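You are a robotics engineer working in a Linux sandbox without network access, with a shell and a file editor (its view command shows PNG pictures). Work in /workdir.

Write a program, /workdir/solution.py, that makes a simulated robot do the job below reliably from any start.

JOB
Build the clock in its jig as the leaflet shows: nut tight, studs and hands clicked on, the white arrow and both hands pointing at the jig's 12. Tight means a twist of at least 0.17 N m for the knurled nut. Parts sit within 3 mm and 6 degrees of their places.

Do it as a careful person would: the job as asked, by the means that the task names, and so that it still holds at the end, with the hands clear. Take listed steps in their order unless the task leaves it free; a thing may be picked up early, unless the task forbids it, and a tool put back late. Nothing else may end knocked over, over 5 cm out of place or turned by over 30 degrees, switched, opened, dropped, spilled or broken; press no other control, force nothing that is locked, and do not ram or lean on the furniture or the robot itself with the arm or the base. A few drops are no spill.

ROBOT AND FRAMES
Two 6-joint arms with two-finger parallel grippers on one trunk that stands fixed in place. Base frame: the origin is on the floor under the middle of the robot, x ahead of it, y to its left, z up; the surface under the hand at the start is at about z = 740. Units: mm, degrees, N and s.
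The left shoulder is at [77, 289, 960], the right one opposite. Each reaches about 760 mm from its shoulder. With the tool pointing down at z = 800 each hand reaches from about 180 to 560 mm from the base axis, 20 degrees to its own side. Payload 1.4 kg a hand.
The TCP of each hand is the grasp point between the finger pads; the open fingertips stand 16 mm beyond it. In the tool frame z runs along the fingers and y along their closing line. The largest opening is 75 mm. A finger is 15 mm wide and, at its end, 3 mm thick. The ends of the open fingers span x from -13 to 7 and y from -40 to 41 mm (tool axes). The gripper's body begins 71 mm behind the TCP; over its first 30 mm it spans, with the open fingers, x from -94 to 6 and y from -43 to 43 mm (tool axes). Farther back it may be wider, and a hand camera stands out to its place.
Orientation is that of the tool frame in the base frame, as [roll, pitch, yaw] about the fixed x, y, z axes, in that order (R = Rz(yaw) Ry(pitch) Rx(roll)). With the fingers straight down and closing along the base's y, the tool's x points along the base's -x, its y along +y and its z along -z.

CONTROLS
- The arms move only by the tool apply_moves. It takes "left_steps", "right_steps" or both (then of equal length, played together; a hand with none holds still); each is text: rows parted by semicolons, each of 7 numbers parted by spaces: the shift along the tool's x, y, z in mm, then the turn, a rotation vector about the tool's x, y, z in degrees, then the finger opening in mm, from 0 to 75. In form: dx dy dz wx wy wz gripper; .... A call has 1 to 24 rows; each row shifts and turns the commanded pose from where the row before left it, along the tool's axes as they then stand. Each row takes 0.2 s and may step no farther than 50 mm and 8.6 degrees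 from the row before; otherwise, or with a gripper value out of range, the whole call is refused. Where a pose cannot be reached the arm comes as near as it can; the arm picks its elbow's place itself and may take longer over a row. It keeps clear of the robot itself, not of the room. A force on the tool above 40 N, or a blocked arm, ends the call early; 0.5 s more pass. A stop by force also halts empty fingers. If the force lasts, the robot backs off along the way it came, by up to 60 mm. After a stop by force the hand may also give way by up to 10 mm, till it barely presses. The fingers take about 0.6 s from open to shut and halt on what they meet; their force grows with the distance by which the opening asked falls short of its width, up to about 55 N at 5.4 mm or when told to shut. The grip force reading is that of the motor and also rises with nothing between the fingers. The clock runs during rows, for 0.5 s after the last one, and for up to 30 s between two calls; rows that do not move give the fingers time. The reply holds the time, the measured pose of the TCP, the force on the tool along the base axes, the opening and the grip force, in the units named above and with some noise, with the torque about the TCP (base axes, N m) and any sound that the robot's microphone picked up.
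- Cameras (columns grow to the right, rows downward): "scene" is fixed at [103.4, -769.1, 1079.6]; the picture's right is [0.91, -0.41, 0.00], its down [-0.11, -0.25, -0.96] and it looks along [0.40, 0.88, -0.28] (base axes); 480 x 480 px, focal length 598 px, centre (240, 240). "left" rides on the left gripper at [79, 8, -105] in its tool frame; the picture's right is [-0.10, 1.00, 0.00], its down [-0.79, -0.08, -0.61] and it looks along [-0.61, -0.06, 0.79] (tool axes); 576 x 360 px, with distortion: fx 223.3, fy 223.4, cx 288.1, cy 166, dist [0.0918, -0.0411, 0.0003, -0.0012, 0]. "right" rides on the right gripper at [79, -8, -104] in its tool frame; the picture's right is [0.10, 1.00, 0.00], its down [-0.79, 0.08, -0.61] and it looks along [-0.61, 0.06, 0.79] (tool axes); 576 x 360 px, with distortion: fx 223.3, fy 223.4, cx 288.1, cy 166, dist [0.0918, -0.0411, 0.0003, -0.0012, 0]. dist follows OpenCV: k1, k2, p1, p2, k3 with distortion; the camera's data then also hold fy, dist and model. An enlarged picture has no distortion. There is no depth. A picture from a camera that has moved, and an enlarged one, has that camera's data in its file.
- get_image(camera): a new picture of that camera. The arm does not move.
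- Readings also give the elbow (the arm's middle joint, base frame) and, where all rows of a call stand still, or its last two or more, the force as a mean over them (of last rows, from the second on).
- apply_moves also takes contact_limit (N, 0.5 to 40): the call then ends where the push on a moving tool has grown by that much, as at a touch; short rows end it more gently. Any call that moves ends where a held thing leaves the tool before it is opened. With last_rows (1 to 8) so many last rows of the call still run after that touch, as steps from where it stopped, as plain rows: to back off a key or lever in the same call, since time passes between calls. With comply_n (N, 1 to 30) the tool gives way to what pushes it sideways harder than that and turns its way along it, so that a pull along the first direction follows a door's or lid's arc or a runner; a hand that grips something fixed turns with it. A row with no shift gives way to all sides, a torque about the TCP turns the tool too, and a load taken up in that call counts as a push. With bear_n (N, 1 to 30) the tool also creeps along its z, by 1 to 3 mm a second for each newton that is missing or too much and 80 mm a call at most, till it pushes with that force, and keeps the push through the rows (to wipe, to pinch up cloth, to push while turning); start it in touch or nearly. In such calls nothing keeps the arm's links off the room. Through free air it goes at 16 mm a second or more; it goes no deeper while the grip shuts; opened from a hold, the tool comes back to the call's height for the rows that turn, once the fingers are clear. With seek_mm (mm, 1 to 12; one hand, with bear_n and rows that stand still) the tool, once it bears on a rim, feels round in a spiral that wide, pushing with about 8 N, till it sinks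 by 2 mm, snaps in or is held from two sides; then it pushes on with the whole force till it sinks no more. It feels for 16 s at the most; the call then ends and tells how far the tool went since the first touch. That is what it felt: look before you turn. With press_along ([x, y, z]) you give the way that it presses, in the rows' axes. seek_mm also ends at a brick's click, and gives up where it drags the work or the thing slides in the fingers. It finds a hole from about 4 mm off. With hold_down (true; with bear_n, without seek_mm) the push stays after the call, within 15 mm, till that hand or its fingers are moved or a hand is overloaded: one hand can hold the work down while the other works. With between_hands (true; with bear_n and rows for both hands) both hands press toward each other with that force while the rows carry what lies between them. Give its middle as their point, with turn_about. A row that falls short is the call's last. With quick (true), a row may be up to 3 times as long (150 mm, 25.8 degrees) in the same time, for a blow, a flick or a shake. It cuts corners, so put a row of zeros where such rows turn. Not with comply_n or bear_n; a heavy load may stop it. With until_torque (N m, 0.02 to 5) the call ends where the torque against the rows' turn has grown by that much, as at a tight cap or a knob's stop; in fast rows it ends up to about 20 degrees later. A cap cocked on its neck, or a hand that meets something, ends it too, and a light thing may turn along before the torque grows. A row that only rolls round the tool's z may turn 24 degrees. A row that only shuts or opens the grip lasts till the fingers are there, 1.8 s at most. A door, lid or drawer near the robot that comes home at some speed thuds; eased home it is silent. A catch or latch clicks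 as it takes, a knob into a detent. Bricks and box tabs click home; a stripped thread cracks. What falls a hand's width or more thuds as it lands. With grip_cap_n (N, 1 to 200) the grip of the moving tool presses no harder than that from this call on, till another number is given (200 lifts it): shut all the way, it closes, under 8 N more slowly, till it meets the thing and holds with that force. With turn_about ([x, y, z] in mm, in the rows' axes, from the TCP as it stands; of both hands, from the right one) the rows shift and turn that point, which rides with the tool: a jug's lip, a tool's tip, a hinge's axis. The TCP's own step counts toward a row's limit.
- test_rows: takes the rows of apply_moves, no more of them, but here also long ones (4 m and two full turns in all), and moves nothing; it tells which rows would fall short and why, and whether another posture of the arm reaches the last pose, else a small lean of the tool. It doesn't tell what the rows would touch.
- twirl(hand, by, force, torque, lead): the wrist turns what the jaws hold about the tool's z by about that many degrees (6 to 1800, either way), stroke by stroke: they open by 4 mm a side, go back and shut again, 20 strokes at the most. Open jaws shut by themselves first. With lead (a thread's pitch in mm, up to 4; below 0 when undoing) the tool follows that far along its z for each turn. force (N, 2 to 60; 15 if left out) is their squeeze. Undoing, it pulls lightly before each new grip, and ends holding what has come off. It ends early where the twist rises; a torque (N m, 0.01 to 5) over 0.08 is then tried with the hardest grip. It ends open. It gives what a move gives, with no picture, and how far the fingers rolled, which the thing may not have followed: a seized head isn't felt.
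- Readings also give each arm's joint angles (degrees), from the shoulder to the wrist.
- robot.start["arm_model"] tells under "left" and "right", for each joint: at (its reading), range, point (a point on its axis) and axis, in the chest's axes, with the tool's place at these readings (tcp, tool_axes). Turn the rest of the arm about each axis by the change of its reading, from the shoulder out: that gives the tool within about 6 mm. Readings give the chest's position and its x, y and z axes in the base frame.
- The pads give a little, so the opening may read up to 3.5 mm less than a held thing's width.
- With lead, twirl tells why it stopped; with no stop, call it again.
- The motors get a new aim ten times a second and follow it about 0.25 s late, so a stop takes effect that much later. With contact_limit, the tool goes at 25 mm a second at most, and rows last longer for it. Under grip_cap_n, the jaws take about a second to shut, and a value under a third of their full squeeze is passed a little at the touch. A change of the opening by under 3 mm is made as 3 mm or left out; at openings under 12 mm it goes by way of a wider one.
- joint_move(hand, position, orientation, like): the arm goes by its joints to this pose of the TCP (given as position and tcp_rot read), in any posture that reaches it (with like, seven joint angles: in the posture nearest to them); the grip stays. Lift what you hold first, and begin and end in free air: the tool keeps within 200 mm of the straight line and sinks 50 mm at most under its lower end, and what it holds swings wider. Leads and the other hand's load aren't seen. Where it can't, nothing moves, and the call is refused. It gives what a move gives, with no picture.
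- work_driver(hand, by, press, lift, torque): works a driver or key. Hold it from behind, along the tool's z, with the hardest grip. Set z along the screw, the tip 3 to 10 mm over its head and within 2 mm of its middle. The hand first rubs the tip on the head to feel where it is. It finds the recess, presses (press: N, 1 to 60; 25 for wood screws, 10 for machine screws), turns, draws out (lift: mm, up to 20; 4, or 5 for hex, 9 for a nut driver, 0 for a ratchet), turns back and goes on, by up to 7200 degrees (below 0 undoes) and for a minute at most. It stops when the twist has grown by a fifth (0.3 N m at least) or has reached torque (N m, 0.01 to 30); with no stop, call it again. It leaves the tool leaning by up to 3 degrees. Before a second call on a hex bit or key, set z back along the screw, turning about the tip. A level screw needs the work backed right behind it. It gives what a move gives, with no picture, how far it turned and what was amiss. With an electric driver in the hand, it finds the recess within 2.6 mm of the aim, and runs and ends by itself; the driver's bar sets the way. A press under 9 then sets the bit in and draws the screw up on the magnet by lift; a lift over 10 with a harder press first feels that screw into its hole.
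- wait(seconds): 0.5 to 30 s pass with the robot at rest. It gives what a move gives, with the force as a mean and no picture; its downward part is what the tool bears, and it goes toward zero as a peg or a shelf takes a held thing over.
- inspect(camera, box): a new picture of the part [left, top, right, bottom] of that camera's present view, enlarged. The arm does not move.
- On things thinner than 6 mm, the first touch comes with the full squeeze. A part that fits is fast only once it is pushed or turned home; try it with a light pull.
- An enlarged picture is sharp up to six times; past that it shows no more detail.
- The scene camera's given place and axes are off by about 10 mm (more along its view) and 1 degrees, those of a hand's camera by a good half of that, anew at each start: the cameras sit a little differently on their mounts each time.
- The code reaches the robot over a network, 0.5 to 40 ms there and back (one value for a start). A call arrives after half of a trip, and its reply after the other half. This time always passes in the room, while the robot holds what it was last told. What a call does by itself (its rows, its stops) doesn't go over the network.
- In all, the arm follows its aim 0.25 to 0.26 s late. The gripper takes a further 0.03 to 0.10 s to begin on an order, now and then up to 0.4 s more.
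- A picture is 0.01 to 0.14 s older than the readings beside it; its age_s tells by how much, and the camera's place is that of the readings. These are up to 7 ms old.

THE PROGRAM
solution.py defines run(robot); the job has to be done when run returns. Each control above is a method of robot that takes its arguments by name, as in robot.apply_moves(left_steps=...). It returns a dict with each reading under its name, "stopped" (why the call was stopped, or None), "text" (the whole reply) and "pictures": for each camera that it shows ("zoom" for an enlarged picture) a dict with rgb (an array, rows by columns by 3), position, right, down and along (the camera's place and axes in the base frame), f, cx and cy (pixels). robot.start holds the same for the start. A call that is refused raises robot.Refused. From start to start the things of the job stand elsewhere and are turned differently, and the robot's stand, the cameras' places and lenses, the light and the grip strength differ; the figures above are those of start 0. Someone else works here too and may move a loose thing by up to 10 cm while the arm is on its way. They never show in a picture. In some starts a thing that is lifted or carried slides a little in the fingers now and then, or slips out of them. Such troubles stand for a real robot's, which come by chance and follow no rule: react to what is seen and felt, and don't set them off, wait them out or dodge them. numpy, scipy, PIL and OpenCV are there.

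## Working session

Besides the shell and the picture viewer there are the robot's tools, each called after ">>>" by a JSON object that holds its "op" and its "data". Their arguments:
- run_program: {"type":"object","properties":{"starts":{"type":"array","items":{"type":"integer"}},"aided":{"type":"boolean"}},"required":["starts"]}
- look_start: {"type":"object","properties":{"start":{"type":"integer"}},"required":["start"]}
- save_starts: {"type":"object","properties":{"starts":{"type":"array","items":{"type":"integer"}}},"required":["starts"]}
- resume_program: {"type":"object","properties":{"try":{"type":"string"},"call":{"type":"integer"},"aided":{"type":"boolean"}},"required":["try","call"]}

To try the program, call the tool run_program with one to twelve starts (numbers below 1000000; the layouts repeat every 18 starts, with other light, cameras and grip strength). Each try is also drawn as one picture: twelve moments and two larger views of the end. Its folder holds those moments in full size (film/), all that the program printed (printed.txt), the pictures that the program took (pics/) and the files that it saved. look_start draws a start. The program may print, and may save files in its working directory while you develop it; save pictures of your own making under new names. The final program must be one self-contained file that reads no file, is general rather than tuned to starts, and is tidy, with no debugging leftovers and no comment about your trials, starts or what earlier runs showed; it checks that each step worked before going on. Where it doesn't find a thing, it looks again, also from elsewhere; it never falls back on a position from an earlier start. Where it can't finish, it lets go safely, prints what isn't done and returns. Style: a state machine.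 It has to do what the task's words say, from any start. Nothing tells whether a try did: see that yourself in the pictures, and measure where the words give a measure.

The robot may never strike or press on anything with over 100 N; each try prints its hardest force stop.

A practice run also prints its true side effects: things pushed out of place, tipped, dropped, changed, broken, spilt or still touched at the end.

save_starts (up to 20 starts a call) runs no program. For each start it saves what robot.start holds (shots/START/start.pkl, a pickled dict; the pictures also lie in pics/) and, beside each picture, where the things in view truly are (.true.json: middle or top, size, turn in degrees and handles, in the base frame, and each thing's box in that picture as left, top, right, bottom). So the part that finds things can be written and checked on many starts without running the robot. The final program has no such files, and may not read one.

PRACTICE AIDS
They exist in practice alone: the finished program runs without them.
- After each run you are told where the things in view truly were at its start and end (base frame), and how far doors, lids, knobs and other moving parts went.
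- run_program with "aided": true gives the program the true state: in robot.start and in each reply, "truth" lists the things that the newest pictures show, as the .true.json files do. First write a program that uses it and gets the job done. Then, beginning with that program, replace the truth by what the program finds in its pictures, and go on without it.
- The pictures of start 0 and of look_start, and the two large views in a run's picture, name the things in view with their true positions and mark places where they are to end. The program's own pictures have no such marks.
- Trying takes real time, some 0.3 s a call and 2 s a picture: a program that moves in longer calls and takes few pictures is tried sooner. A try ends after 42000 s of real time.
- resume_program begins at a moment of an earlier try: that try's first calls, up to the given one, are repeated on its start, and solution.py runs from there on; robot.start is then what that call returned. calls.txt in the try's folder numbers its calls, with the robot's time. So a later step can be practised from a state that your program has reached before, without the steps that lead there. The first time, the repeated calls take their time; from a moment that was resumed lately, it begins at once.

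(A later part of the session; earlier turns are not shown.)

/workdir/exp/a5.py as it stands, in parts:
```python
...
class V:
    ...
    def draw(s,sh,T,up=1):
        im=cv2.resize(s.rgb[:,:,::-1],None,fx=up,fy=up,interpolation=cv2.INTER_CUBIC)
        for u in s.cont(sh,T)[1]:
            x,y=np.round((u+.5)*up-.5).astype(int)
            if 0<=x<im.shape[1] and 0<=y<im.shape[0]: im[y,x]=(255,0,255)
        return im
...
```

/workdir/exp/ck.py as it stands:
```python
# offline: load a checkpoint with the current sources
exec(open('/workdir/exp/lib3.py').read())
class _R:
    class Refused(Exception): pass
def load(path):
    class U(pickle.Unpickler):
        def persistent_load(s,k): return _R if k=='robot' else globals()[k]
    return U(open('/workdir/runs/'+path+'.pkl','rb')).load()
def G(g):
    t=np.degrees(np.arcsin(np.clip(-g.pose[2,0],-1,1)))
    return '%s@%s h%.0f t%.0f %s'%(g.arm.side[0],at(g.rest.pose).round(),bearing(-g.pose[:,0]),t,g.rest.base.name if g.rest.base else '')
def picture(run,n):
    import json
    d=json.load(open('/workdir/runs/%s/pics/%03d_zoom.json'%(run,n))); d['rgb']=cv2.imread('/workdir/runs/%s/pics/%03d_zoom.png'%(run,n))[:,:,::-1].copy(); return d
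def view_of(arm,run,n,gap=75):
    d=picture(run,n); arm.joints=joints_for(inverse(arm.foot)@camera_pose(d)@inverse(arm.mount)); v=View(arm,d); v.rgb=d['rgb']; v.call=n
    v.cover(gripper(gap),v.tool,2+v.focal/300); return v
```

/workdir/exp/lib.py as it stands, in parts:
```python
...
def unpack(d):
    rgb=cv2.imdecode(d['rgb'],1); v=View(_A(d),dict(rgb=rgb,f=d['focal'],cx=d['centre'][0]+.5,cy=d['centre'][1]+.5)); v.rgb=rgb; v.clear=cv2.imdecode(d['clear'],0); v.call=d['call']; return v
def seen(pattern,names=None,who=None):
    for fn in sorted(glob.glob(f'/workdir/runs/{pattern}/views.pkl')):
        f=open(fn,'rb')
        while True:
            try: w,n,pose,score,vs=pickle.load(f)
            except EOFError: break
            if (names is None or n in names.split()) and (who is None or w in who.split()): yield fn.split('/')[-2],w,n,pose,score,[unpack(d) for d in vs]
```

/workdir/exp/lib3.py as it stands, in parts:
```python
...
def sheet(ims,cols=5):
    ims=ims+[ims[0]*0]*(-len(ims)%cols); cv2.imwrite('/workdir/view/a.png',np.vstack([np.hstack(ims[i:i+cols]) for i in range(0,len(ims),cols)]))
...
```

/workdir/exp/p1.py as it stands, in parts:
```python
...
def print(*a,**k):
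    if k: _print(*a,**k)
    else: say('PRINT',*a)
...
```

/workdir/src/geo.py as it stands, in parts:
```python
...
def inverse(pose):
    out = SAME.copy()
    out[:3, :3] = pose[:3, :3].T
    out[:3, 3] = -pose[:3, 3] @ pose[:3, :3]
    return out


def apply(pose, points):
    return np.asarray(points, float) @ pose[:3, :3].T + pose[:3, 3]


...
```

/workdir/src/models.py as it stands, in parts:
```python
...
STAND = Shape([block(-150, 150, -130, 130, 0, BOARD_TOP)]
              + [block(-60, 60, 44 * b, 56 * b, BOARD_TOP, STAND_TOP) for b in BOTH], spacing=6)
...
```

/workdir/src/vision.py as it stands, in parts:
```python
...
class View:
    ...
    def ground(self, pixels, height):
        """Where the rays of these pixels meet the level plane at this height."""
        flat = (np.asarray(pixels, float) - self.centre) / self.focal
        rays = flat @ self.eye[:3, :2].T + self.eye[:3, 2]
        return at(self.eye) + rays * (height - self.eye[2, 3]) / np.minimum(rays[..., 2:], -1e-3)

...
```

View /workdir/view/a.png

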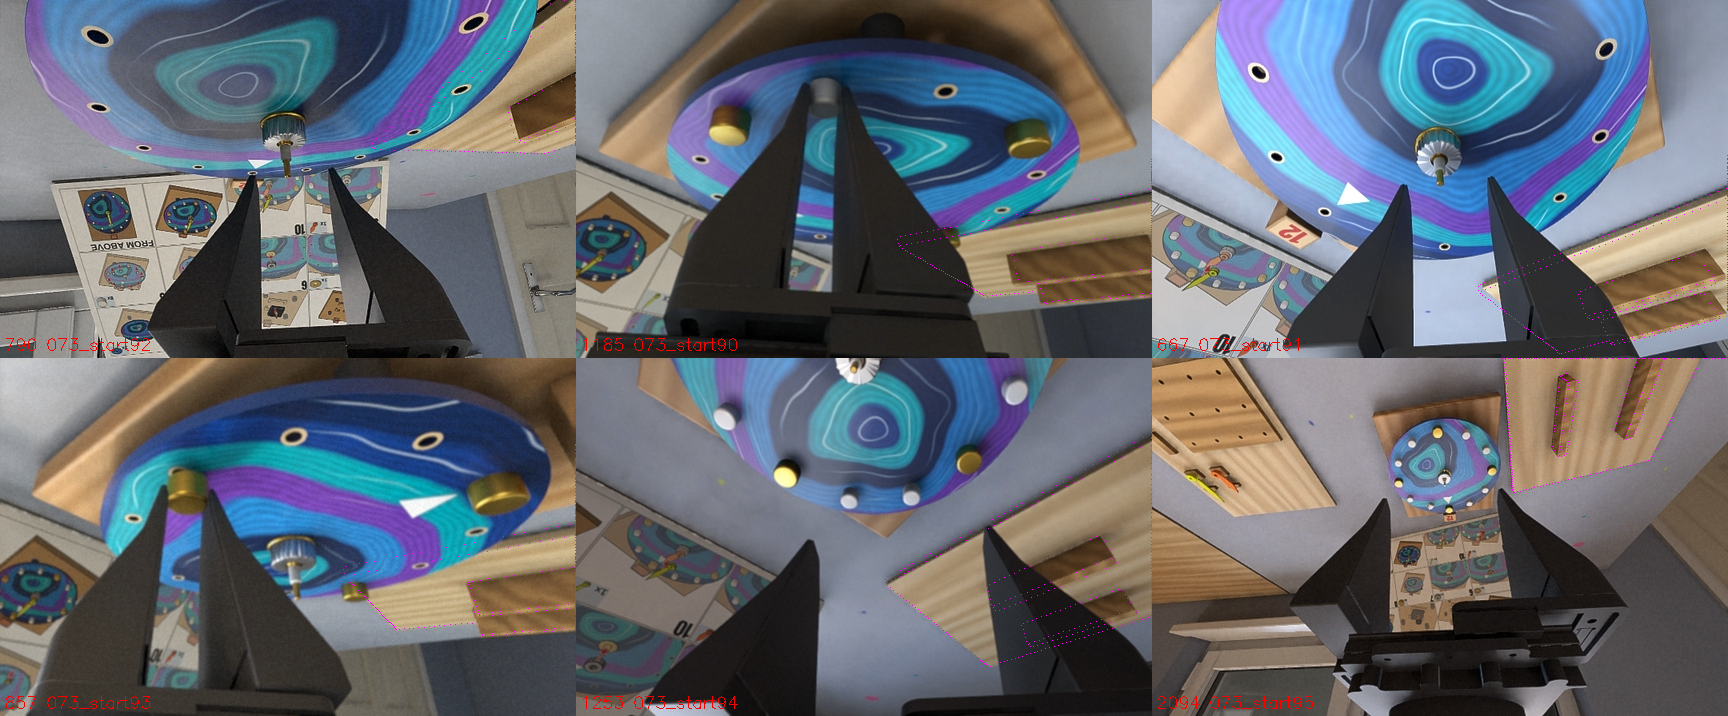

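```bash
cd /workdir && cat > exp/q1.py <<'E'
exec(open('/workdir/exp/ck.py').read())
ims=[]
r='073_start92'
c=load('%s/ck_%d'%(r,1511)).cell
V=seen(r); L=[]
for n,v in V.items():
    if n>40 and v[4]['focal']<700:
        loc=apply(inverse(v[4]['eye']),apply(c.stand.pose,[0,-110,10]))
        px=loc[:2]/loc[2]*v[4]['focal']+v[4]['centre']
        if loc[2]>0 and abs(px[0]-288)<270 and 10<px[1]<260 and loc[2]<420: L.append(n)
print(L)
for n in [L[int(i)] for i in np.linspace(0,len(L)-1,6)]:
    ims.append(draw(unpack(V[n][4]),[(STAND,c.stand.pose)],r))
sheet(ims,3)
E
python3 exp/q1.py
```

```text
[47, 50, 88, 246, 345, 383, 385, 388, 390, 403, 405, 417, 419, 566, 568, 581, 583, 595, 597, 609, 611, 673, 675, 688, 690, 702, 704, 716, 718, 731, 733, 790, 877, 881, 884, 1744, 1746]
```

View /workdir/view/a.png

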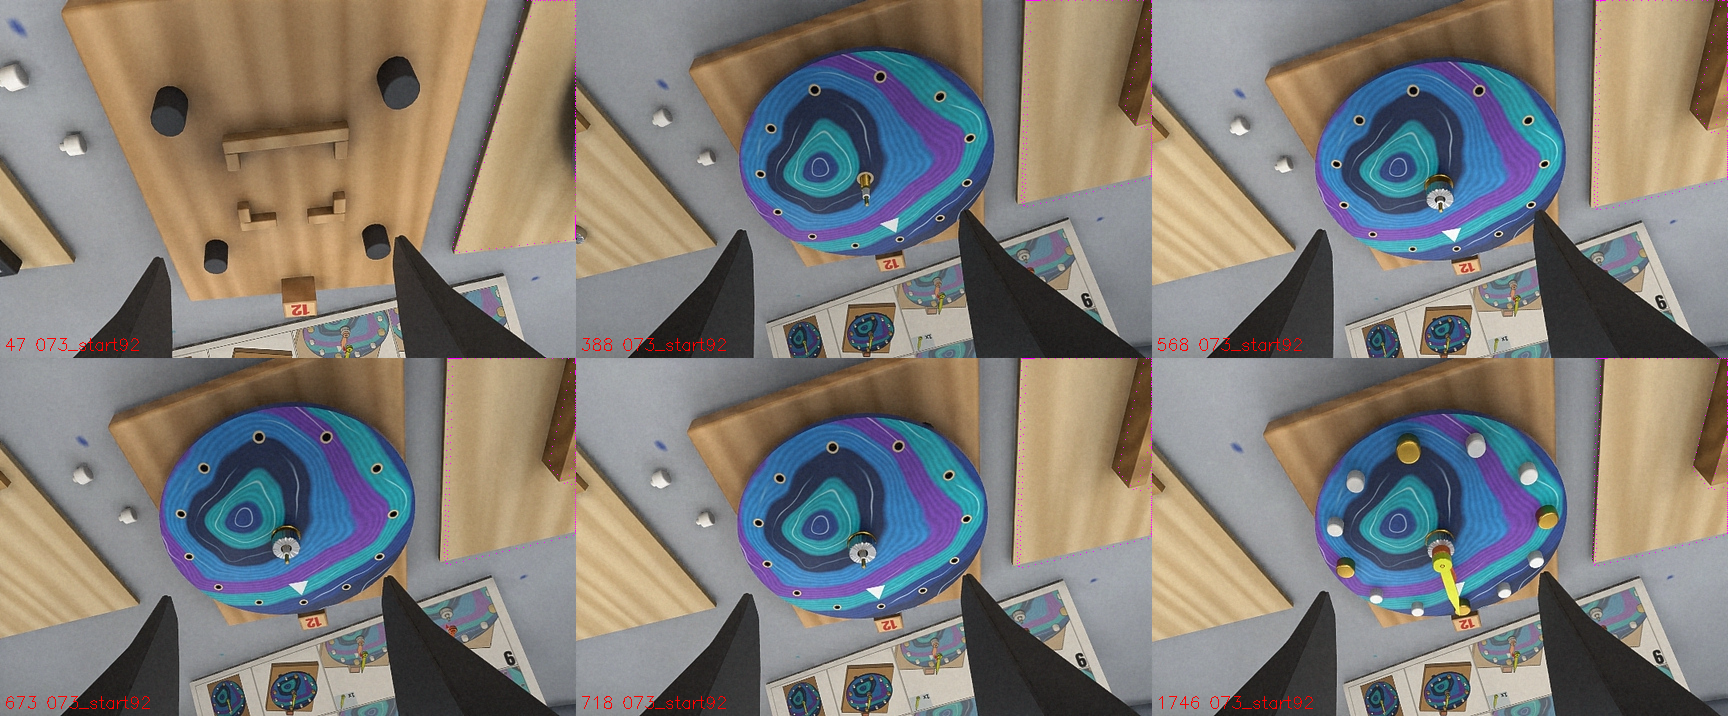

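```bash
cd /workdir && sed -n 1,230p src/vision.py
```

```text
# ---------------------------------------------------------------- pictures

def camera_pose(picture):
    pose = shift(*picture['position'])
    axes = np.c_[picture['right'], picture['down'], picture['along']]
    pose[:3, :3] = Rotation.from_matrix(axes).as_matrix()
    return pose


class View:
    """An enlarged picture of a hand camera, with the place that it was taken from."""

    BINS = 8

    def __init__(self, arm, picture):
        self.arm, self.joints = arm, arm.joints
        self.eye, self.tool = arm.camera(), arm.pose()
        self.focal, self.centre = picture['f'], np.array([picture['cx'], picture['cy']]) - 0.5
        lab = cv2.cvtColor(picture['rgb'].astype(np.float32) / 255, cv2.COLOR_RGB2Lab)
        self.lab = cv2.GaussianBlur(lab, (0, 0), 0.9)
        self.size = np.array(lab.shape[1::-1])
        steps = self.lab[::4, 2::4] - self.lab[::4, :-2:4]
        self.grain = 1.0 + 1.5 * np.median(np.linalg.norm(steps, axis=2))
        self.clear = np.pad(np.ones(self.size[::-1] - 6, np.uint8), 3)
        self.screens = []       # solids, each with its pose, that may stand in front of what is sought

    def cover(self, shape, pose, margin):
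        """Marks the pixels that this shape hides."""
        for solid in shape.solids:
            corners = apply(pose, solid.corners)
            if self.depth(corners).min() > 15:
                cv2.fillConvexPoly(self.clear, self.hull(corners), 0)
                cv2.polylines(self.clear, [self.hull(corners)], True, 0, 2 * round(margin) + 1)

    def hull(self, points):
        return cv2.convexHull(self.project(points).round().astype(np.int32))

    def tint(self, points):
        """The middling colour between these points."""
        inside = cv2.fillConvexPoly(np.zeros_like(self.clear), self.hull(points), 1) & self.clear
        return np.median(self.lab[inside > 0], axis=0) if inside.any() else np.zeros(3)

    def depth(self, points):
        return (points - at(self.eye)) @ self.eye[:3, 2]

    def scale(self, point):
        """Pixels for each mm at this point."""
        return self.focal / max(self.depth(point), 10)

    def project(self, points):
        local = (points - at(self.eye)) @ self.eye[:3, :3]
        return local[..., :2] / np.maximum(local[..., 2:], 1) * self.focal + self.centre

    def ground(self, pixels, height):
        """Where the rays of these pixels meet the level plane at this height."""
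        flat = (np.asarray(pixels, float) - self.centre) / self.focal
        rays = flat @ self.eye[:3, :2].T + self.eye[:3, 2]
        return at(self.eye) + rays * (height - self.eye[2, 3]) / np.minimum(rays[..., 2:], -1e-3)

    def index(self, pixels):
        whole = np.clip(np.round(pixels), 0, self.size - 1).astype(int)
        return whole[..., 1], whole[..., 0]

    def shows(self, points):
        return self.clear[self.index(self.project(points))] > 0

    def contour(self, points, along):
        """The pixels of these edge points, the edges' normals in the picture, and their pixels for each mm."""
        pixels = self.project(points)
        runs = self.project(points + along) - pixels
        lengths = np.hypot(runs[..., 0], runs[..., 1]) + 1e-9
        return pixels, runs[..., ::-1] * [1, -1] / lengths[..., None], lengths

    def outline(self, shape, pose):
        points, along = shape.outline(apply(inverse(pose), at(self.eye)))
        points, along = apply(pose, points), along @ pose[:3, :3].T
        for solid, place in self.screens:
            shows = ~solid.hides(apply(inverse(place), points), apply(inverse(place), at(self.eye)), 0.6)
            points, along = points[shows], along[shows]
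        return points, along

    def nearest_edges(self, pixels, normals, reach):
        """How far along each normal the likeliest edge lies, and how plain it is (0 to 1)."""
        offsets = np.arange(-round(reach) - 1, round(reach) + 1.1, 0.5)
        spots = (pixels[:, None] + offsets[:, None] * normals[:, None]).astype(np.float32)
        colours = cv2.remap(self.lab, spots[..., 0], spots[..., 1], cv2.INTER_CUBIC,
                            borderMode=cv2.BORDER_REPLICATE)
        slope = np.linalg.norm(colours[:, 2:] - colours[:, :-2], axis=2)
        before, here, after, offsets = slope[:, :-2], slope[:, 1:-1], slope[:, 2:], offsets[2:-2]
        peaks = (here >= before) & (here > after) & (self.clear[self.index(spots[:, 2:-2])] > 0)
        merit = peaks * here / (here + 2 * self.grain) * np.exp(-(offsets / reach) ** 2)
        best = np.arange(len(pixels)), merit.argmax(axis=1)
        before, here, after = before[best], here[best], after[best]
        fine = 0.25 * np.clip((before - after) / (before - 2 * here + after - 1e-9), -1, 1)
        return offsets[best[1]] + fine, peaks[best] * here ** 2 / (here ** 2 + self.grain ** 2)

    def edge_maps(self, slack):
        """For each direction of the normal: how plain an edge lies within slack pixels."""
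        dx, dy = (cv2.Sobel(self.lab, -1, *order, scale=1 / 8) for order in ((1, 0), (0, 1)))
        xx, xy, yy = (np.einsum('ijk,ijk->ij', a, b) for a, b in ((dx, dx), (dx, dy), (dy, dy)))
        power = xx + yy + 1e-6
        plain = self.clear * power / (power + np.float32(1.5 * self.grain) ** 2)
        width = 2 * round(slack) + 1
        maps = []
        for angle in np.arange(self.BINS, dtype=np.float32) * np.pi / self.BINS:
            c, s = np.cos(angle), np.sin(angle)
            share = (c * c * xx + 2 * c * s * xy + s * s * yy) / power
            spread = cv2.dilate(plain * np.maximum(4 * share - 3, 0), np.ones((width, width)))
            maps.append(cv2.blur(spread, (width, width)))
        return np.where(self.clear > 0, maps, 0.3)

    def blobs(self, colour, radius):
        """The pixels of spots of about this radius that are nearer to the colour than their ground."""
        shrink = 6 / radius
        like = -np.linalg.norm((self.lab - np.float32(colour)) * np.float32([0.8, 1.3, 1.3]), axis=2)
        like = cv2.resize(like, None, fx=shrink, fy=shrink, interpolation=cv2.INTER_AREA)
        odd = cv2.morphologyEx(like, cv2.MORPH_TOPHAT, cv2.getStructuringElement(cv2.MORPH_ELLIPSE, (19, 19)))
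        odd = cv2.GaussianBlur(cv2.morphologyEx(odd, cv2.MORPH_OPEN, np.ones((3, 3))), (0, 0), 3)
        return self.peaks(odd, 9, 3.5)

    def rounds(self, radius):
        """The pixels that have edges all round them at about this radius."""
        maps, width = self.edge_maps(0.2 * radius), 2 * round(radius) + 1
        rim = circle(radius, 0, corners=2 * self.BINS).round().astype(int)
        share = np.mean([np.roll(maps[i % self.BINS], (-y, -x), (0, 1)) for i, (x, y, _) in enumerate(rim)], axis=0)
        return self.peaks(share, width, 0.35)

    def peaks(self, heights, width, least):
        """The pixels at the peaks of a map of this view, the highest first."""
        peaks = (heights >= cv2.dilate(heights, np.ones((width, width)))) & (heights > least)
        pixels = (np.argwhere(peaks)[np.argsort(-heights[peaks]), ::-1] + 0.5) * self.size / heights.shape[::-1]
        return pixels[self.clear[self.index(pixels)] > 0]

    def whiteness(self, points):
        colours = self.lab[self.index(self.project(points))]
        return colours[:, 0] - np.hypot(colours[:, 1], colours[:, 2])

    def facing(self, pose, mark, period, inked, screen=None):
        """Turns the pose by whole periods till that share of the mark lies on white; also tells how clearly."""
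        middle = mark.mean(axis=0)
        edge = np.vstack(np.linspace(mark, np.roll(mark, 1, axis=0), 20)) - middle
        inside = middle + np.vstack([share * edge for share in (0.25, 0.5, 0.75)])
        poses, contrasts = [pose @ rz(yaw) for yaw in range(0, 360, period)], []
        for turned in poses:
            light, ground = (self.whiteness(apply(turned, spots)) for spots in (inside, middle + edge + 4 * unit(edge)))
            shows = self.shows(apply(turned, inside))
            if screen:
                shows &= ~screen.hides(inside, apply(inverse(turned), at(self.eye)))
            contrasts.append(np.quantile(light[shows], 1 - inked) - np.median(ground) if shows.mean() > 0.3 else 0)
        return poses[np.argmax(contrasts)], np.ptp(np.sort(contrasts)[-2:])


# score: how much of the outline lies on edges; weakest: the same for its worst sides; evidence: the
# length of outline that speaks for the pose, less that against it; seen: how much is in the picture.
Match = collections.namedtuple('Match', 'pose score weakest evidence seen information')
GLARE = 0.25                # a thing may look this much bigger or smaller without being nearer or farther


def scan(view, shape, guesses, radius, step, keep, slide):
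    """Slides each guessed pose over a disc; returns the few that lie best on the picture's edges."""
    line = np.arange(-round(radius / step), round(radius / step) + 1) * step
    shifts = np.array([(x, y) for x in line for y in line if np.hypot(x, y) <= radius + step / 2])
    shifts = shifts @ slide[:3, :2].T
    maps = view.edge_maps(0.6 * step * view.scale(at(guesses[0])))
    found = []
    for pose in guesses:
        points, along = view.outline(shape, pose)
        if not len(points):
            continue
        some = np.linspace(0, len(points) - 1, min(len(points), 45 + round(shape.radius / 3))).astype(int)
        pixels, normals, _ = view.contour(points[some] + shifts[:, None], along[some])
        bins = np.round(np.arctan2(normals[..., 1], normals[..., 0]) * view.BINS / np.pi).astype(int)
        scores = maps[(bins % view.BINS, *view.index(pixels))].mean(axis=1)
        for _ in range(keep):
            best = scores.argmax()
            found.append((scores[best], shift(*shifts[best]) @ pose))
            scores = scores * (np.linalg.norm(shifts - shifts[best], axis=1) > 2.5 * step)
    return [pose for _, pose in sorted(found, key=lambda entry: -entry[0])[:keep]]


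def fit(view, shape, guess, spread, reaches=(10, 7, 5, 3, 2, 2), belief=None):
    """Draws the shape's outline onto the edges in the view, beginning at the guess.

    spread: how far the shape may lie from the guess, or else from the belief and along its axes.
    """
    frame = shift(*at(guess)) if belief is None else belief
    step = np.r_[apply(inverse(frame), at(guess)), 0, 0, 0]
    seat = inverse(frame @ from_step(step)) @ guess
    glare = np.r_[(at(guess) - at(view.eye)) @ frame[:3, :3], 0, 0, 0] * GLARE / shape.radius
    prior = np.linalg.inv(np.diag(np.square(spread)) + np.outer(glare, glare))
    outline, along = view.outline(shape, guess)
    whole = len(shape.outline(apply(inverse(guess), at(view.eye)))[0]) if view.screens else len(outline)
    coarse = max(1, view.scale(at(guess)) / 5)
    for reach in coarse * np.array(reaches):
        pose = frame @ from_step(step) @ seat
        moved = pose @ inverse(guess)
        shown = view.shows(apply(moved, outline))
        if not shown.any():
            return Match(pose, 0, 0, 0, 0, np.zeros((6, 6)))
        points = apply(moved, outline[shown])
        pixels, normals, lengths = view.contour(points, along[shown] @ moved[:3, :3].T)
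        offsets, plain = view.nearest_edges(pixels, normals, reach)
        inward = -((pixels - view.centre) * normals).sum(axis=1)
        rates = np.c_[view.focal * normals, inward] @ view.eye[:3, :3].T / view.depth(points)[:, None]
        turns = np.radians(np.cross(points - at(pose), rates))
        rates = np.c_[rates @ frame[:3, :3], turns @ frame[:3, :3]]
        weights = plain / (1 + (2.5 * offsets / reach) ** 2) ** 2 / (reach / coarse) ** 2
        information = rates.T @ (rates * weights[:, None])
        step += np.linalg.solve(information + prior, rates.T @ (offsets * weights) - prior @ step)
    lengths = lengths / view.scale(at(guess))
    support = lengths * plain * np.exp(-(offsets / (1.5 * coarse)) ** 2)
    washed_out = view.lab[view.index(pixels)][:, 0] > 97
    lengths = np.where(washed_out, 0.5 * (lengths + support), lengths)
    sides = (bearing((pixels - pixels.mean(axis=0)).T) % 360 // 45).astype(int) % 8
    shares = (np.bincount(sides, support, 8) + 0.25) / (np.bincount(sides, lengths, 8) + 0.5)
    pose = frame @ from_step(np.square(spread) * (prior @ step)) @ seat
    return Match(pose, support.sum() / (lengths.sum() + 3), np.sort(shares)[:3].mean(),
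                 support.sum() - 0.3 * lengths.sum(), shown.sum() / whole, information)


def best_of(matches):
    return max(matches, key=lambda match: match.score * min(1.0, 0.4 + match.seen))


def locate(view, shape, guesses, radius, spread, keep=3, slide=SAME, belief=None):
    """The best fit of the shape within that radius of any guess, in the x-y plane of slide."""
    starts = scan(view, shape, guesses, radius, max(0.7, radius / 22, shape.radius / 45), keep, slide)
    return best_of(fit(view, shape, start, spread, belief=belief) for start in starts + guesses[:1])
```

```bash
cd /workdir && cat > exp/q1.py <<'E'
exec(open('/workdir/exp/ck.py').read())
r='073_start92'
c=load('%s/ck_%d'%(r,1511)).cell
V=seen(r); I=inverse(c.stand.pose)
v=unpack(V[1514][4])
for px,h in (((378,77),779),((443,53),779),((470,358),779),((361,10),749),((138,358),749),((0,118),749)):
    print(px,apply(I,v.ground(px,h)))
v=unpack(V[388][4])
for px,h in (((1121-576,103),749),((1140-576,125),779),((1133-576,0),749)):
    print(px,apply(I,v.ground(px,h)))
E
python3 exp/q1.py; python3 - <<'E'
import json,glob
for f in sorted(glob.glob('/workdir/shots/*/pics/*.true.json'))[:1]:
    print(f); print(open(f).read()[:1500])
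E
```

```text
(378, 77) [-66.79 -58.37  39.  ]
(443, 53) [-66.19 -47.48  39.  ]
(470, 358) [ -4.29 -61.52  39.  ]
(361, 10) [-65.68 -58.54   9.  ]
(138, 358) [ -11.93 -132.07    9.  ]
(0, 118) [ -75.3  -129.27    9.  ]
(545, 103) [ 54.21 -59.56   9.  ]
(564, 125) [ 54.68 -58.96  39.  ]
(557, 0) [-24.79 -67.08   9.  ]
/workdir/shots/0/pics/000_left.true.json
{"time_s": 0.0, "things": [{"name": "clock jig", "centre": [518.0, 140.0, 764.0], "size": [200.0, 240.0, 48.0], "yaw": -90.0, "tilt": 0, "foot_top_z": [740.0, 788.0], "box": [252, 107, 385, 235]}, {"name": "clock movement", "centre": [444.0, -337.0, 772.0], "size": [56.0, 72.0, 56.0], "yaw": 74.0, "tilt": 10, "foot_top_z": [740.0, 805.0], "box": [8, 153, 64, 197]}, {"name": "rubber gasket", "centre": [413.0, -263.0, 759.0], "size": [28.0, 27.0, 4.0], "yaw": -90.0, "tilt": 0, "foot_top_z": [757.0, 761.0], "box": [50, 148, 72, 163]}, {"name": "poured clock face", "centre": [497.0, 480.0, 782.0], "size": [200.0, 200.0, 6.0], "yaw": -72.0, "tilt": 0, "foot_top_z": [779.0, 785.0], "box": [467, 92, 610, 203]}, {"name": "brass washer", "centre": [348.0, -262.0, 758.0], "size": [24.0, 23.0, 2.0], "yaw": -90.0, "tilt": 0, "foot_top_z": [757.0, 759.0], "box": [20, 109, 42, 125]}, {"name": "knurled nut", "centre": [593.0, -168.0, 754.0], "size": [22.0, 21.0, 10.0], "yaw": 44.0, "tilt": 0, "foot_top_z": [749.0, 759.0]}, {"name": "quarter stud", "centre": [289.0, -68.0, 748.0], "size": [16.0, 16.0, 15.0], "yaw": 93.0, "tilt": 92, "foot_top_z": [737.0, 759.0], "box": [140, 45, 158, 60]}, {"name": "hour stud", "centre": [377.0, -119.0, 759.0], "size": [12.0, 12.0, 15.0], "yaw": -90.0, "tilt": 0, "foot_top_z": [751.0, 767.0], "box": [135, 120, 147, 131]}, {"name": "hour stud", "centre": [420.0, -163.0, 759.0], "size": [12.0, 12.0, 15.0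], "yaw": -90.0, "tilt": 0, "foot_top_z": [751.0, 767.0],
```

```bash
cd /workdir && cat exp/z3.py; cat > exp/r2.py <<'E'
import glob,re,numpy as np,collections
R=collections.defaultdict(list)
for f in sorted(glob.glob('/workdir/runs/06[8]_start*/log.txt')+glob.glob('/workdir/runs/07[023]_start*/log.txt')):
    L=[re.sub(r' +',' ',l.strip()) for l in open(f)]
    for i,l in enumerate(L):
        if ' opening 0 ' in l and ' opening 0 ' not in L[i-1]:
            leg=next((L[k] for k in range(i,0,-1) if ' LEG ' in L[k] or 'checkpoint' in L[k]),'')
            for k in range(i-1,i-4,-1):
                if ' reach ' in L[k]:
                    m=np.array(L[k].split('[')[1].split(']')[0].split(),float); R['reach'].append((round(float(np.linalg.norm(m)),1),f.split('/')[-2],l.split()[0],tuple(m),' '.join(leg.split()[2:5]))); break
            if 'LOWER' in L[i-1]: R['lower'].append((float(L[i-1].split()[3]),f.split('/')[-2],l.split()[0],' '.join(leg.split()[2:5])))
for k,v in R.items():
    v.sort(reverse=True); print(k,len(v),np.percentile([x[0] for x in v],[50,90,99]))
    for x in v[:14]: print('  ',*[tuple(map(float,y)) if isinstance(y,tuple) else y for y in x])
E
python3 exp/r2.py
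```

```text
import re,glob,collections
n=collections.Counter()
for f in sorted(glob.glob('/workdir/runs/0[4-7]*/log.txt')):
    L=open(f).read().split('\n'); leg=''
    for i,l in enumerate(L):
        if ' LEG ' in l: leg=l[l.index('LEG')+4:]; n[' '.join(leg.split(' l')[0].split()[:2])]+=1
        if '>> apply_moves' in l and 'left the tool' in l:
            print(f[14:25],l.split()[0],'row',re.search(r'row (\d+)',l)[1],'|',re.sub(r'\s+',' ',leg)[:52],'|',re.sub(r'\s+',' ',L[i-1])[:44])
print(n)
reach 2069 [1.2 2.  3.3]
   26.9 072_start85 1367 (21.3, 2.6, 16.3) LEG hour stud
   5.6 072_start83 970 (3.1, 2.5, 3.9) LEG quarter stud
   5.5 073_start97 651 (-1.3, -0.9, 5.3) == checkpoint STATE
   5.4 072_start82 672 (2.0, -0.4, 5.0) == checkpoint STATE
   4.9 073_start95 799 (-1.7, 1.7, -4.3) == checkpoint STATE
   4.6 072_start82 796 (-1.3, 1.7, -4.1) == checkpoint STATE
   4.5 072_start82 728 (-2.0, -0.1, -4.0) == checkpoint STATE
   4.5 068_start59 739 (-0.7, 0.7, -4.4) == checkpoint STATE
   4.4 072_start89 699 (-1.0, 1.8, -3.9) == checkpoint STATE
   4.2 068_start64 1343 (0.9, -1.5, 3.8) LEG hour stud
   4.2 068_start62 1263 (2.0, -1.1, 3.5) LEG hour stud
   4.1 073_start90 1004 (0.9, 1.4, 3.8) LEG quarter stud
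   4.1 072_start82 1683 (1.5, -1.4, 3.5) LEG minute hand
   4.1 068_start59 783 (-1.2, 2.3, -3.2) == checkpoint STATE
lower 437 [3.4   5.2   7.728]
   11.1 068_start64 1343 LEG hour stud
   10.3 070_start74 1569 LEG hour stud
   9.0 070_start70 332 LEG gasket l0
   8.3 070_start77 1405 LEG hour stud
   7.8 070_start74 508 LEG washer l0
   7.6 068_start56 1353 LEG hour stud
   7.5 068_start63 1357 LEG hour stud
   7.1 073_start90 1620 LEG hour stud
   7.1 072_start81 1076 LEG hour stud
   7.0 072_start80 997 LEG hour stud
   6.8 070_start76 1084 LEG hour stud
   6.6 070_start74 1131 LEG hour stud
   6.5 073_start94 1087 LEG hour stud
   6.4 068_start62 1141 LEG hour stud
```

```bash
cd /workdir && python3 exp/z3.py | cut -c1-170 | tail -70
```

```text
051_start1/ 508 row 14 | nut l0 l@[490. -61. 749.] h-31 t25 > l@[455. 238. 79 |  507 799 opening 0 l [456.8 237.2 811.7] F [
051_start6/ 730 row 4 | nut l0 l@[ 518. -129. 749.] h-39 t35 > l@[534. 144.  |  729 1112 opening 0 l [535.9 144.2 807.7] F 
051_start6/ 993 row 8 | nut l0 l@[ 518. -129. 749.] h-39 t35 > l@[534. 144.  |  992 1290 opening 0 l [534. 141.4 813.3] F [
051_start8/ 603 row 8 | nut l0 l@[512. -47. 749.] h-40 t25 > l@[432. 254. 79 |  602 847 opening 0 l [433.1 256.5 812.1] F [
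053_start1/ 540 row 9 |  |  539 808 opening 0 l [457.2 240.3 812.1] F [
053_start1/ 549 row 9 |  |  548 823 opening 0 l [457.2 239.2 812.2] F [
055_start1/ 765 row 9 | quarter stud l0 l@[302. -46. 757.] h-50 t10 > l@[452 |  763 1084 opening 0 l [301.6 -46.3 777.8] F 
055_start2/ 428 row 3 | washer l0 l@[439. 31. 744.] h-32 t25 > l@[614. 184.  |  427 577 LOWER 2.1 l [433.2 31.5 758.5] F [-
055_start3/ 468 row 10 | washer l0 r@[ 339. -305. 757.] h20 t35 > r@[510. 123 |  467 627 see refit FACE 0.90/0.64 [510.1 123
055_start3/ 1594 row 8 | hour stud l0 l@[ 313. -116. 757.] h-51 t20 > l@[548. | 1593 2588 held vs plan [-2.4 -0.1 -1. ] [-0.
055_start5/ 925 row 3 | quarter stud l180 l@[359. -29. 750.] h-41 t45 > l@[4 |  922 1435 opening 0 l [356. -26.5 756.9] F [
055_start7/ 915 row 1 | nut l0 l@[382. 137. 740.] h-20 t15 > l@[550. 193. 79 |  914 1448 TURN 1 True 0.26
055_start8/ 356 row 5 | gasket l0 l@[ 361. -144. 757.] h-40 t20 > l@[431. 25 |  354 347 opening 0 l [348.2 567.4 801.1] F [
057_start10 483 row 3 | washer l0 l@[ 382. -211. 756.] h-42 t35 > l@[565. 19 |  482 594 see look WASHER 0.87/0.91 [ 382.3 -
057_start10 2217 row 4 | hour stud l0 l@[ 362. -153. 757.] h-49 t30 > l@[616. | 2216 3545 SEEN [-0.5 2.3 3.5] 
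057_start12 457 row 18 | washer l0 l@[ 333. -216. 756.] h-48 t30 > l@[518. 17 |  455 569 opening 0 l [ 339.2 -213.6 771.9] F
057_start12 1566 row 5 | hour stud l0 l@[360. -72. 757.] h-50 t10 > l@[463. 2 | 1564 2078 opening 0 l [360.2 -71. 777.6] F [
057_start15 495 row 4 | washer l20 l@[282. -83. 755.] h-92 t10 > l@[451. 293 |  494 548 opening 0 l [282.4 -83. 772.5] F [-
057_start15 566 row 5 | nut l0 l@[468. -15. 749.] h-26 t15 > l@[451. 293. 79 |  565 687 opening 0 l [468.1 -16.3 771.1] F [
057_start15 748 row 4 | quarter stud l0 l@[362. 42. 757.] h-30 t10 > l@[366. |  746 1054 opening 0 l [361.8 41.4 776.5] F [
057_start16 379 row 3 | movement l1 r@[ 496. -127. 745.] h50 t25 > r@[478. 7 |  377 295 opening 0 r [ 495.6 -124.4 784.8] F
062_start9/ 238 row 4 | movement l10 l@[674. -15. 742.] h-17 t51 > l@[417. 3 |  236 203 opening 0 l [672.2 -7.2 781.8] F [-
063_start1/ 717 row 10 | quarter stud l0 l@[256. -93. 757.] h-70 t10 > l@[460 |  715 1182 opening 0 l [256.8 -92.3 776.6] F 
063_start2/ 907 row 13 | hour stud l0 r@[ 504. -172. 757.] h19 t10 > r@[416.  |  905 1504 opening 0 r [ 503.7 -171.9 777.6] 
064_start39 315 row 15 | movement l1 l@[332. 140. 738.] h-80 t9 > l@[511. 124 |  313 284 opening 0 l [331.4 140.3 778.5] F [
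064_start39 774 row 5 | quarter stud l0 r@[ 366. -206. 757.] h21 t25 > r@[49 |  772 1204 opening 0 r [ 363.6 -205.4 776.9] 
064_start52 932 row 11 | quarter stud l90 r@[333. 241. 748.] h62 t45 > r@[ 32 |  930 1310 opening 0 r [326.4 227. 758.5] F [
065_start41 519 row 15 | washer l0 r@[ 427. -210. 757.] h20 t10 > r@[410. 45. |  517 607 opening 0 r [ 426.6 -208.5 770.6] F
065_start41 1349 row 8 | hour stud l90 r@[ 369. -114. 746.] h-1 t10 > r@[410. | 1348 2261 held vs plan [7.4 3.5 4.3] [-0.3 -
065_start45 448 row 5 | washer l0 l@[380. 92. 745.] h-31 t10 > l@[525. 234.  |  447 637 opening 0 l [379.1 92.2 758.2] F [-
065_start46 570 row 4 | washer l0 l@[393. 50. 747.] h-20 t15 > l@[565. 192.  |  569 713 opening 0 l [391.9 48.8 759. ] F [-
065_start48 503 row 5 | washer l0 l@[364. 62. 743.] h-40 t10 > l@[518. 171.  |  502 654 opening 0 l [363.7 61.7 759.1] F [-
065_start49 1407 row 12 | hour hand l0 l@[452. 17. 740.] h10 t10 > l@[422. 182 | 1405 2297 PRINT Trying again: the hour hand 
065_start52 437 row 5 | movement l3 l@[469. 70. 769.] h-29 t12 > l@[479. 72. |  435 358 opening 0 l [468.3 74.8 809. ] F [0
065_start52 1046 row 6 | hour stud l90 r@[ 269. -167. 746.] h146 t10 > r@[ 48 | 1044 1505 held vs plan [-0.3 -0. 2.4] [ 0. -
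068_start54 390 row 21 | gasket l0 l@[351. 45. 740.] h-40 t10 > l@[498. 140.  |  389 485 settle work_in [0 0 0] l [ 2.4 -0.9
070_start71 531 row 10 | washer l0 l@[366. 44. 740.] h-40 t10 > l@[551. 196.  |  529 620 opening 0 l [366.4 44.4 758. ] F [-
070_start71 566 row 5 | washer l0 l@[472. 81. 740.] h-82 t10 > l@[551. 196.  |  564 676 see refit FACE 0.91/0.65 [552. 195.
070_start74 490 row 5 | washer l0 l@[449. 24. 741.] h10 t25 > l@[614. 182. 7 |  489 652 see refit FACE 0.87/0.54 [614.3 182
070_start74 772 row 1 | nut l0 l@[426. 105. 740.] h-30 t30 > l@[614. 184. 79 |  771 1269 TURN 1 True 0.28
070_start74 931 row 7 | quarter stud l90 r@[ 378. -186. 747.] h4 t45 > r@[ 4 |  930 1534 TOUCH [0.1 0. 0.8]
070_start74 1548 row 2 | hour stud l91 r@[ 542. -133. 760.] h31 t11 > r@[425. | 1547 2623 LOWER 8.9 r [ 538.8 -139.3 774. ] 
071_start74 534 row 6 | nut l0 l@[424. 104. 740.] h-30 t30 > l@[613. 182. 79 |  533 744 opening 0 l [421.4 106.4 759.5] F [
072_start83 971 row 2 | quarter stud l0 r@[ 186. -250. 745.] h-31 t-20 > r@[ |  970 1388 opening 0 r [ 192.8 -247.8 767.7] 
072_start85 1503 row 19 | hour hand l0 r@[ 371. -217. 757.] h-0 t10 > r@[290.  | 1501 2400 opening 0 r [ 369. -217.1 776.1] F
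072_start89 1222 row 6 | hour stud l0 l@[414. -62. 757.] h-39 t10 > l@[513. 2 | 1221 1896 opening 0 l [412. -62.5 775.8] F [
073_start10 293 row 5 | movement l11 l@[653. -14. 742.] h-22 t45 > l@[399. 2 |  291 240 opening 0 l [651.5 -9.8 783.1] F [-
073_start10 1520 row 9 | hour stud l90 r@[183. 49. 746.] h-11 t-15 > r@[365.  | 1519 2516 opening 0 r [181. 49.7 759.9] F [-
073_start90 513 row 6 | washer l0 l@[351. 44. 740.] h-40 t10 > l@[500. 140.  |  512 672 opening 0 l [351.3 44.1 758.3] F [-
073_start90 964 row 5 | quarter stud l90 l@[456. -91. 756.] h-28 t50 > l@[41 |  962 1575 opening 0 l [439.9 -83.5 765.8] F 
073_start92 1399 row 9 | hour stud l90 l@[470. 345. 755.] h89 t-30 > l@[684.  | 1397 2464 opening 0 l [469.7 358.9 767.2] F 
073_start94 464 row 7 | washer l0 l@[291. 74. 740.] h-110 t10 > l@[424. 198. |  463 627 opening 0 l [291.7 72.8 758.9] F [-
073_start99 483 row 12 | washer l0 l@[382. 90. 740.] h-29 t10 > l@[525. 233.  |  481 679 opening 0 l [385. 89.4 758. ] F [-0
Counter({'hour stud': 1254, 'quarter stud': 432, 'movement': 176, 'gasket': 172, 'washer': 169, 'nut': 132, 'minute hand': 126, 'hour hand': 118})
```

```bash
cd /workdir && cat > exp/r3.py <<'E'
import glob,re,numpy as np,collections
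for f in sorted(glob.glob('/workdir/runs/06[3458]_start*/log.txt')+glob.glob('/workdir/runs/07[023]_start*/log.txt')):
    L=[re.sub(r' +',' ',l.strip()) for l in open(f)]
    for i,l in enumerate(L):
        if ' LEG washer' in l:
            z=float(l.split('@[')[1].split(']')[0].split()[2])
            if z>752: continue
            j=next((k for k in range(i+1,len(L)) if ' plan washer' in L[k] or 'checkpoint' in L[k]),len(L)-1)
            seg=L[i:j]; lo=[s for s in seg if 'LOWER' in s][:1]; op=[s for s in seg if 'opening 0' in s][:2]; hv=[s for s in seg if 'held vs' in s][:1]
            slip=any('left the tool' in s or 'not between' in s for s in seg)
            print(f.split('/')[-2][:3]+f.split('start')[1][:-8].rjust(4),'SLIP' if slip else '    ',l.split('] ')[1].split('>')[0].split()[1],'lo',lo[0].split()[3] if lo else '','Fz',op[-1].split(']')[-2].split()[-1] if op else '','gap',*[o.split()[-1] for o in op],hv[0].split('plan')[1] if hv else '')
E
python3 exp/r3.py | cut -c1-110
```

```text
063   2      t25 lo 5.6 Fz 3.64 gap 22.1  [ 0.2 -0.2 1.8] [-0.3 0.4 0.1]
064  36      t10 lo 4.6 Fz 3.6 gap 22.0  [-1.4 0. 1.6] [0.1 2.4 0.1]
064  39      t10 lo 4.4 Fz 3.86 gap 22.1  [1.2 0. 1.2] [-0. 1.6 -0. ]
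064  52      t10 lo 5.4 Fz 4.22 gap 22.1  [ 4.4 -0.3 2.6] [-0. 1.9 -0. ]
065  40      t10 lo 4.2 Fz 5.64 gap 22.2  [-0.5 -0.1 1.1] [ 0. 1.6 -0. ]
065  41      t20 lo 4.6 Fz 3.53 gap 22.0  [ 1.2 -0.2 1.7] [-0.2 0.6 0.1]
065  42      t10 lo 5.6 Fz 3.88 gap 23.2  [ 1.5 -0.3 2.9] [-0. 0.8 -0. ]
065  43      t15 lo 5.1 Fz 3.56 gap 22.1  [ 0.7 -0. 1.7] [-0.1 1.4 0. ]
065  45 SLIP t10 lo 1.3 Fz 3.95 gap 22.0 
065  45      t10 lo 5.0 Fz 5.21 gap 22.0  [ 1.5 -0. 2.1] [-0. 1.1 -0.1]
065  46 SLIP t15 lo  Fz 0.02 gap 22.0 
065  46      t15 lo 5.1 Fz 3.59 gap 22.0  [ 0.1 -0. 1.9] [0.1 1.3 0. ]
065  48 SLIP t10 lo 3.2 Fz 3.52 gap 22.1 
065  48      t10 lo 5.2 Fz 4.68 gap 22.1  [ 1.5 -0.1 2. ] [-0. 1.6 0.1]
065  49      t25 lo 5.3 Fz 1.34 gap 23.2  [-0.7 0. 1.5] [-0.2 1. 0.2]
065  53      t10 lo 4.9 Fz 4.05 gap 23.0  [ 3.1 -0. 1.7] [-0. 1.6 0. ]
068  56      t25 lo 5.2 Fz 3.66 gap 21.9  [ 2.6 -0.3 1.6] [-0.1 0.4 0.1]
068  57      t10 lo 4.5 Fz 3.88 gap 22.0  [ 3.2 -0.1 1.5] [-0.1 1.7 -0. ]
068  58      t10 lo 5.3 Fz 6.5 gap 22.3  [-0.1 -0.1 1.6] [-0. 1.9 -0.1]
068  59      t20 lo 4.9 Fz 2.78 gap 22.1  [ 0.4 -0.1 2. ] [-0.2 0.2 0.1]
068  60      t10 lo 5.2 Fz 4.1 gap 22.1  [ 0.6 -0.1 2.6] [-0.1 1.4 -0.1]
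068  61      t15 lo 5.2 Fz 4.08 gap 22.0  [ 2.6 -0.1 1.6] [-0. 0.7 0. ]
068  63      t10 lo 5.4 Fz 4.54 gap 22.2  [ 1.8 -0.2 1.9] [0. 1.5 0. ]
068  64      t15 lo 5.1 Fz 2.9 gap 22.1  [ 0.7 -0.1 1.9] [-0.1 0.5 0.1]
068  65      t10 lo 4.4 Fz 2.67 gap 22.1  [ 1.5 -0. 1.4] [-0. 1.7 0.1]
070  66      t10 lo 5.5 Fz 3.89 gap 23.0  [ 1.8 -0.1 2. ] [-0. 1.7 0. ]
070  67      t10 lo 4.6 Fz 1.89 gap 23.0  [ 2.4 -0. 1.3] [0. 1.6 0. ]
070  70      t10 lo 5.5 Fz 4.4 gap 22.2  [ 1.1 -0.1 2. ] [0.1 1.6 0.1]
070  71 SLIP t10 lo 4.7 Fz 3.54 gap 22.2 
070  71 SLIP t10 lo 4.1 Fz 2.42 gap 22.2  [-0.3 0.1 1.4] [-0. 1.3 0. ]
070  72      t10 lo 1.5 Fz 2.71 gap 22.3  [-1.4 -0. 0.4] [ 0.1 2.4 -0.1]
070  74      t25 lo 2.8 Fz 2.9 gap 0.0 
070  74 SLIP t25 lo 4.7 Fz 3.03 gap 21.9  [-0.4 -0.1 2.8] [ 0. 0.7 -0.1]
070  75      t10 lo 5.1 Fz 3.88 gap 22.1  [ 2.2 -0.2 1.9] [-0.1 1.7 -0.1]
070  76      t10 lo 5.5 Fz 6.07 gap 22.1  [ 2.9 -0.2 2. ] [-0.1 1.3 0. ]
070  77      t20 lo 3.1 Fz 2.18 gap 22.0  [-1.5 0.2 2. ] [ 0. 0. -0.]
072  78      t10 lo 5.3 Fz 5.38 gap 22.5 22.2  [ 0.6 -0.1 2.2] [ 0.1 0.8 -0.1]
072  79      t15 lo 5.4 Fz 4.4 gap 22.4 22.1  [1. 0. 1.8] [-0.1 0.8 0.1]
072  81      t10 lo 5.4 Fz 5.54 gap 22.5 22.2  [ 0.1 -0.1 1.4] [-0.2 1.8 0.1]
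072  82      t15 lo 4.6 Fz 4.6 gap 23.5 23.0  [ 1. -0.1 2.4] [-0. -0.5 -0. ]
072  83      t10 lo 4.3 Fz 2.43 gap 22.6 22.0  [ 1.1 -0. 0.7] [-0. 1.8 0.1]
072  84      t10 lo 5.8 Fz 4.7 gap 22.7 22.1  [ 0.2 -0.1 2. ] [0. 1.3 0. ]
072  85      t10 lo 4.6 Fz 3.14 gap 22.4 22.1  [-0. -0. 1.9] [0.1 1.5 0. ]
072  89      t10 lo 4.9 Fz 4.84 gap 23.4 23.2  [ 1.7 -0. 2.4] [-0. 1. 0.]
073  90 SLIP t10 lo 5.3 Fz 4.63 gap 22.6 22.2 
073  90      t10 lo 5.3 Fz 5.62 gap 23.0 22.6  [ 2.9 -0.4 2.9] [-0.2 1.3 0. ]
073  92      t25 lo 5.2 Fz 3.82 gap 22.7 22.3  [ 2.6 -0.5 1.5] [ 0.1 -0.4 0. ]
073  93      t10 lo 5.0 Fz 4.26 gap 22.6 22.1  [ 2.7 -0.1 1.6] [0. 1.8 0. ]
073  94 SLIP t10 lo 5.0 Fz 5.87 gap 22.4 22.1 
073  94      t10 lo 5.2 Fz 6.51 gap 22.8 22.4  [ 3.5 -0. 2.3] [-0. 2. -0.]
073  95      t20 lo 4.4 Fz 4.17 gap 22.3 22.0  [ 2.4 -0.1 1.3] [-0.2 0.5 0. ]
073  96      t10 lo 4.9 Fz 3.83 gap 23.4 23.0  [ 1.2 -0.1 2.1] [-0.1 0.9 0. ]
073  97      t15 lo 5.1 Fz 4.95 gap 22.4 22.0  [ 0.2 -0. 2.3] [-0.2 0.8 0.1]
073  99 SLIP t10 lo 5.0 Fz 5.52 gap 22.4 22.1 
```

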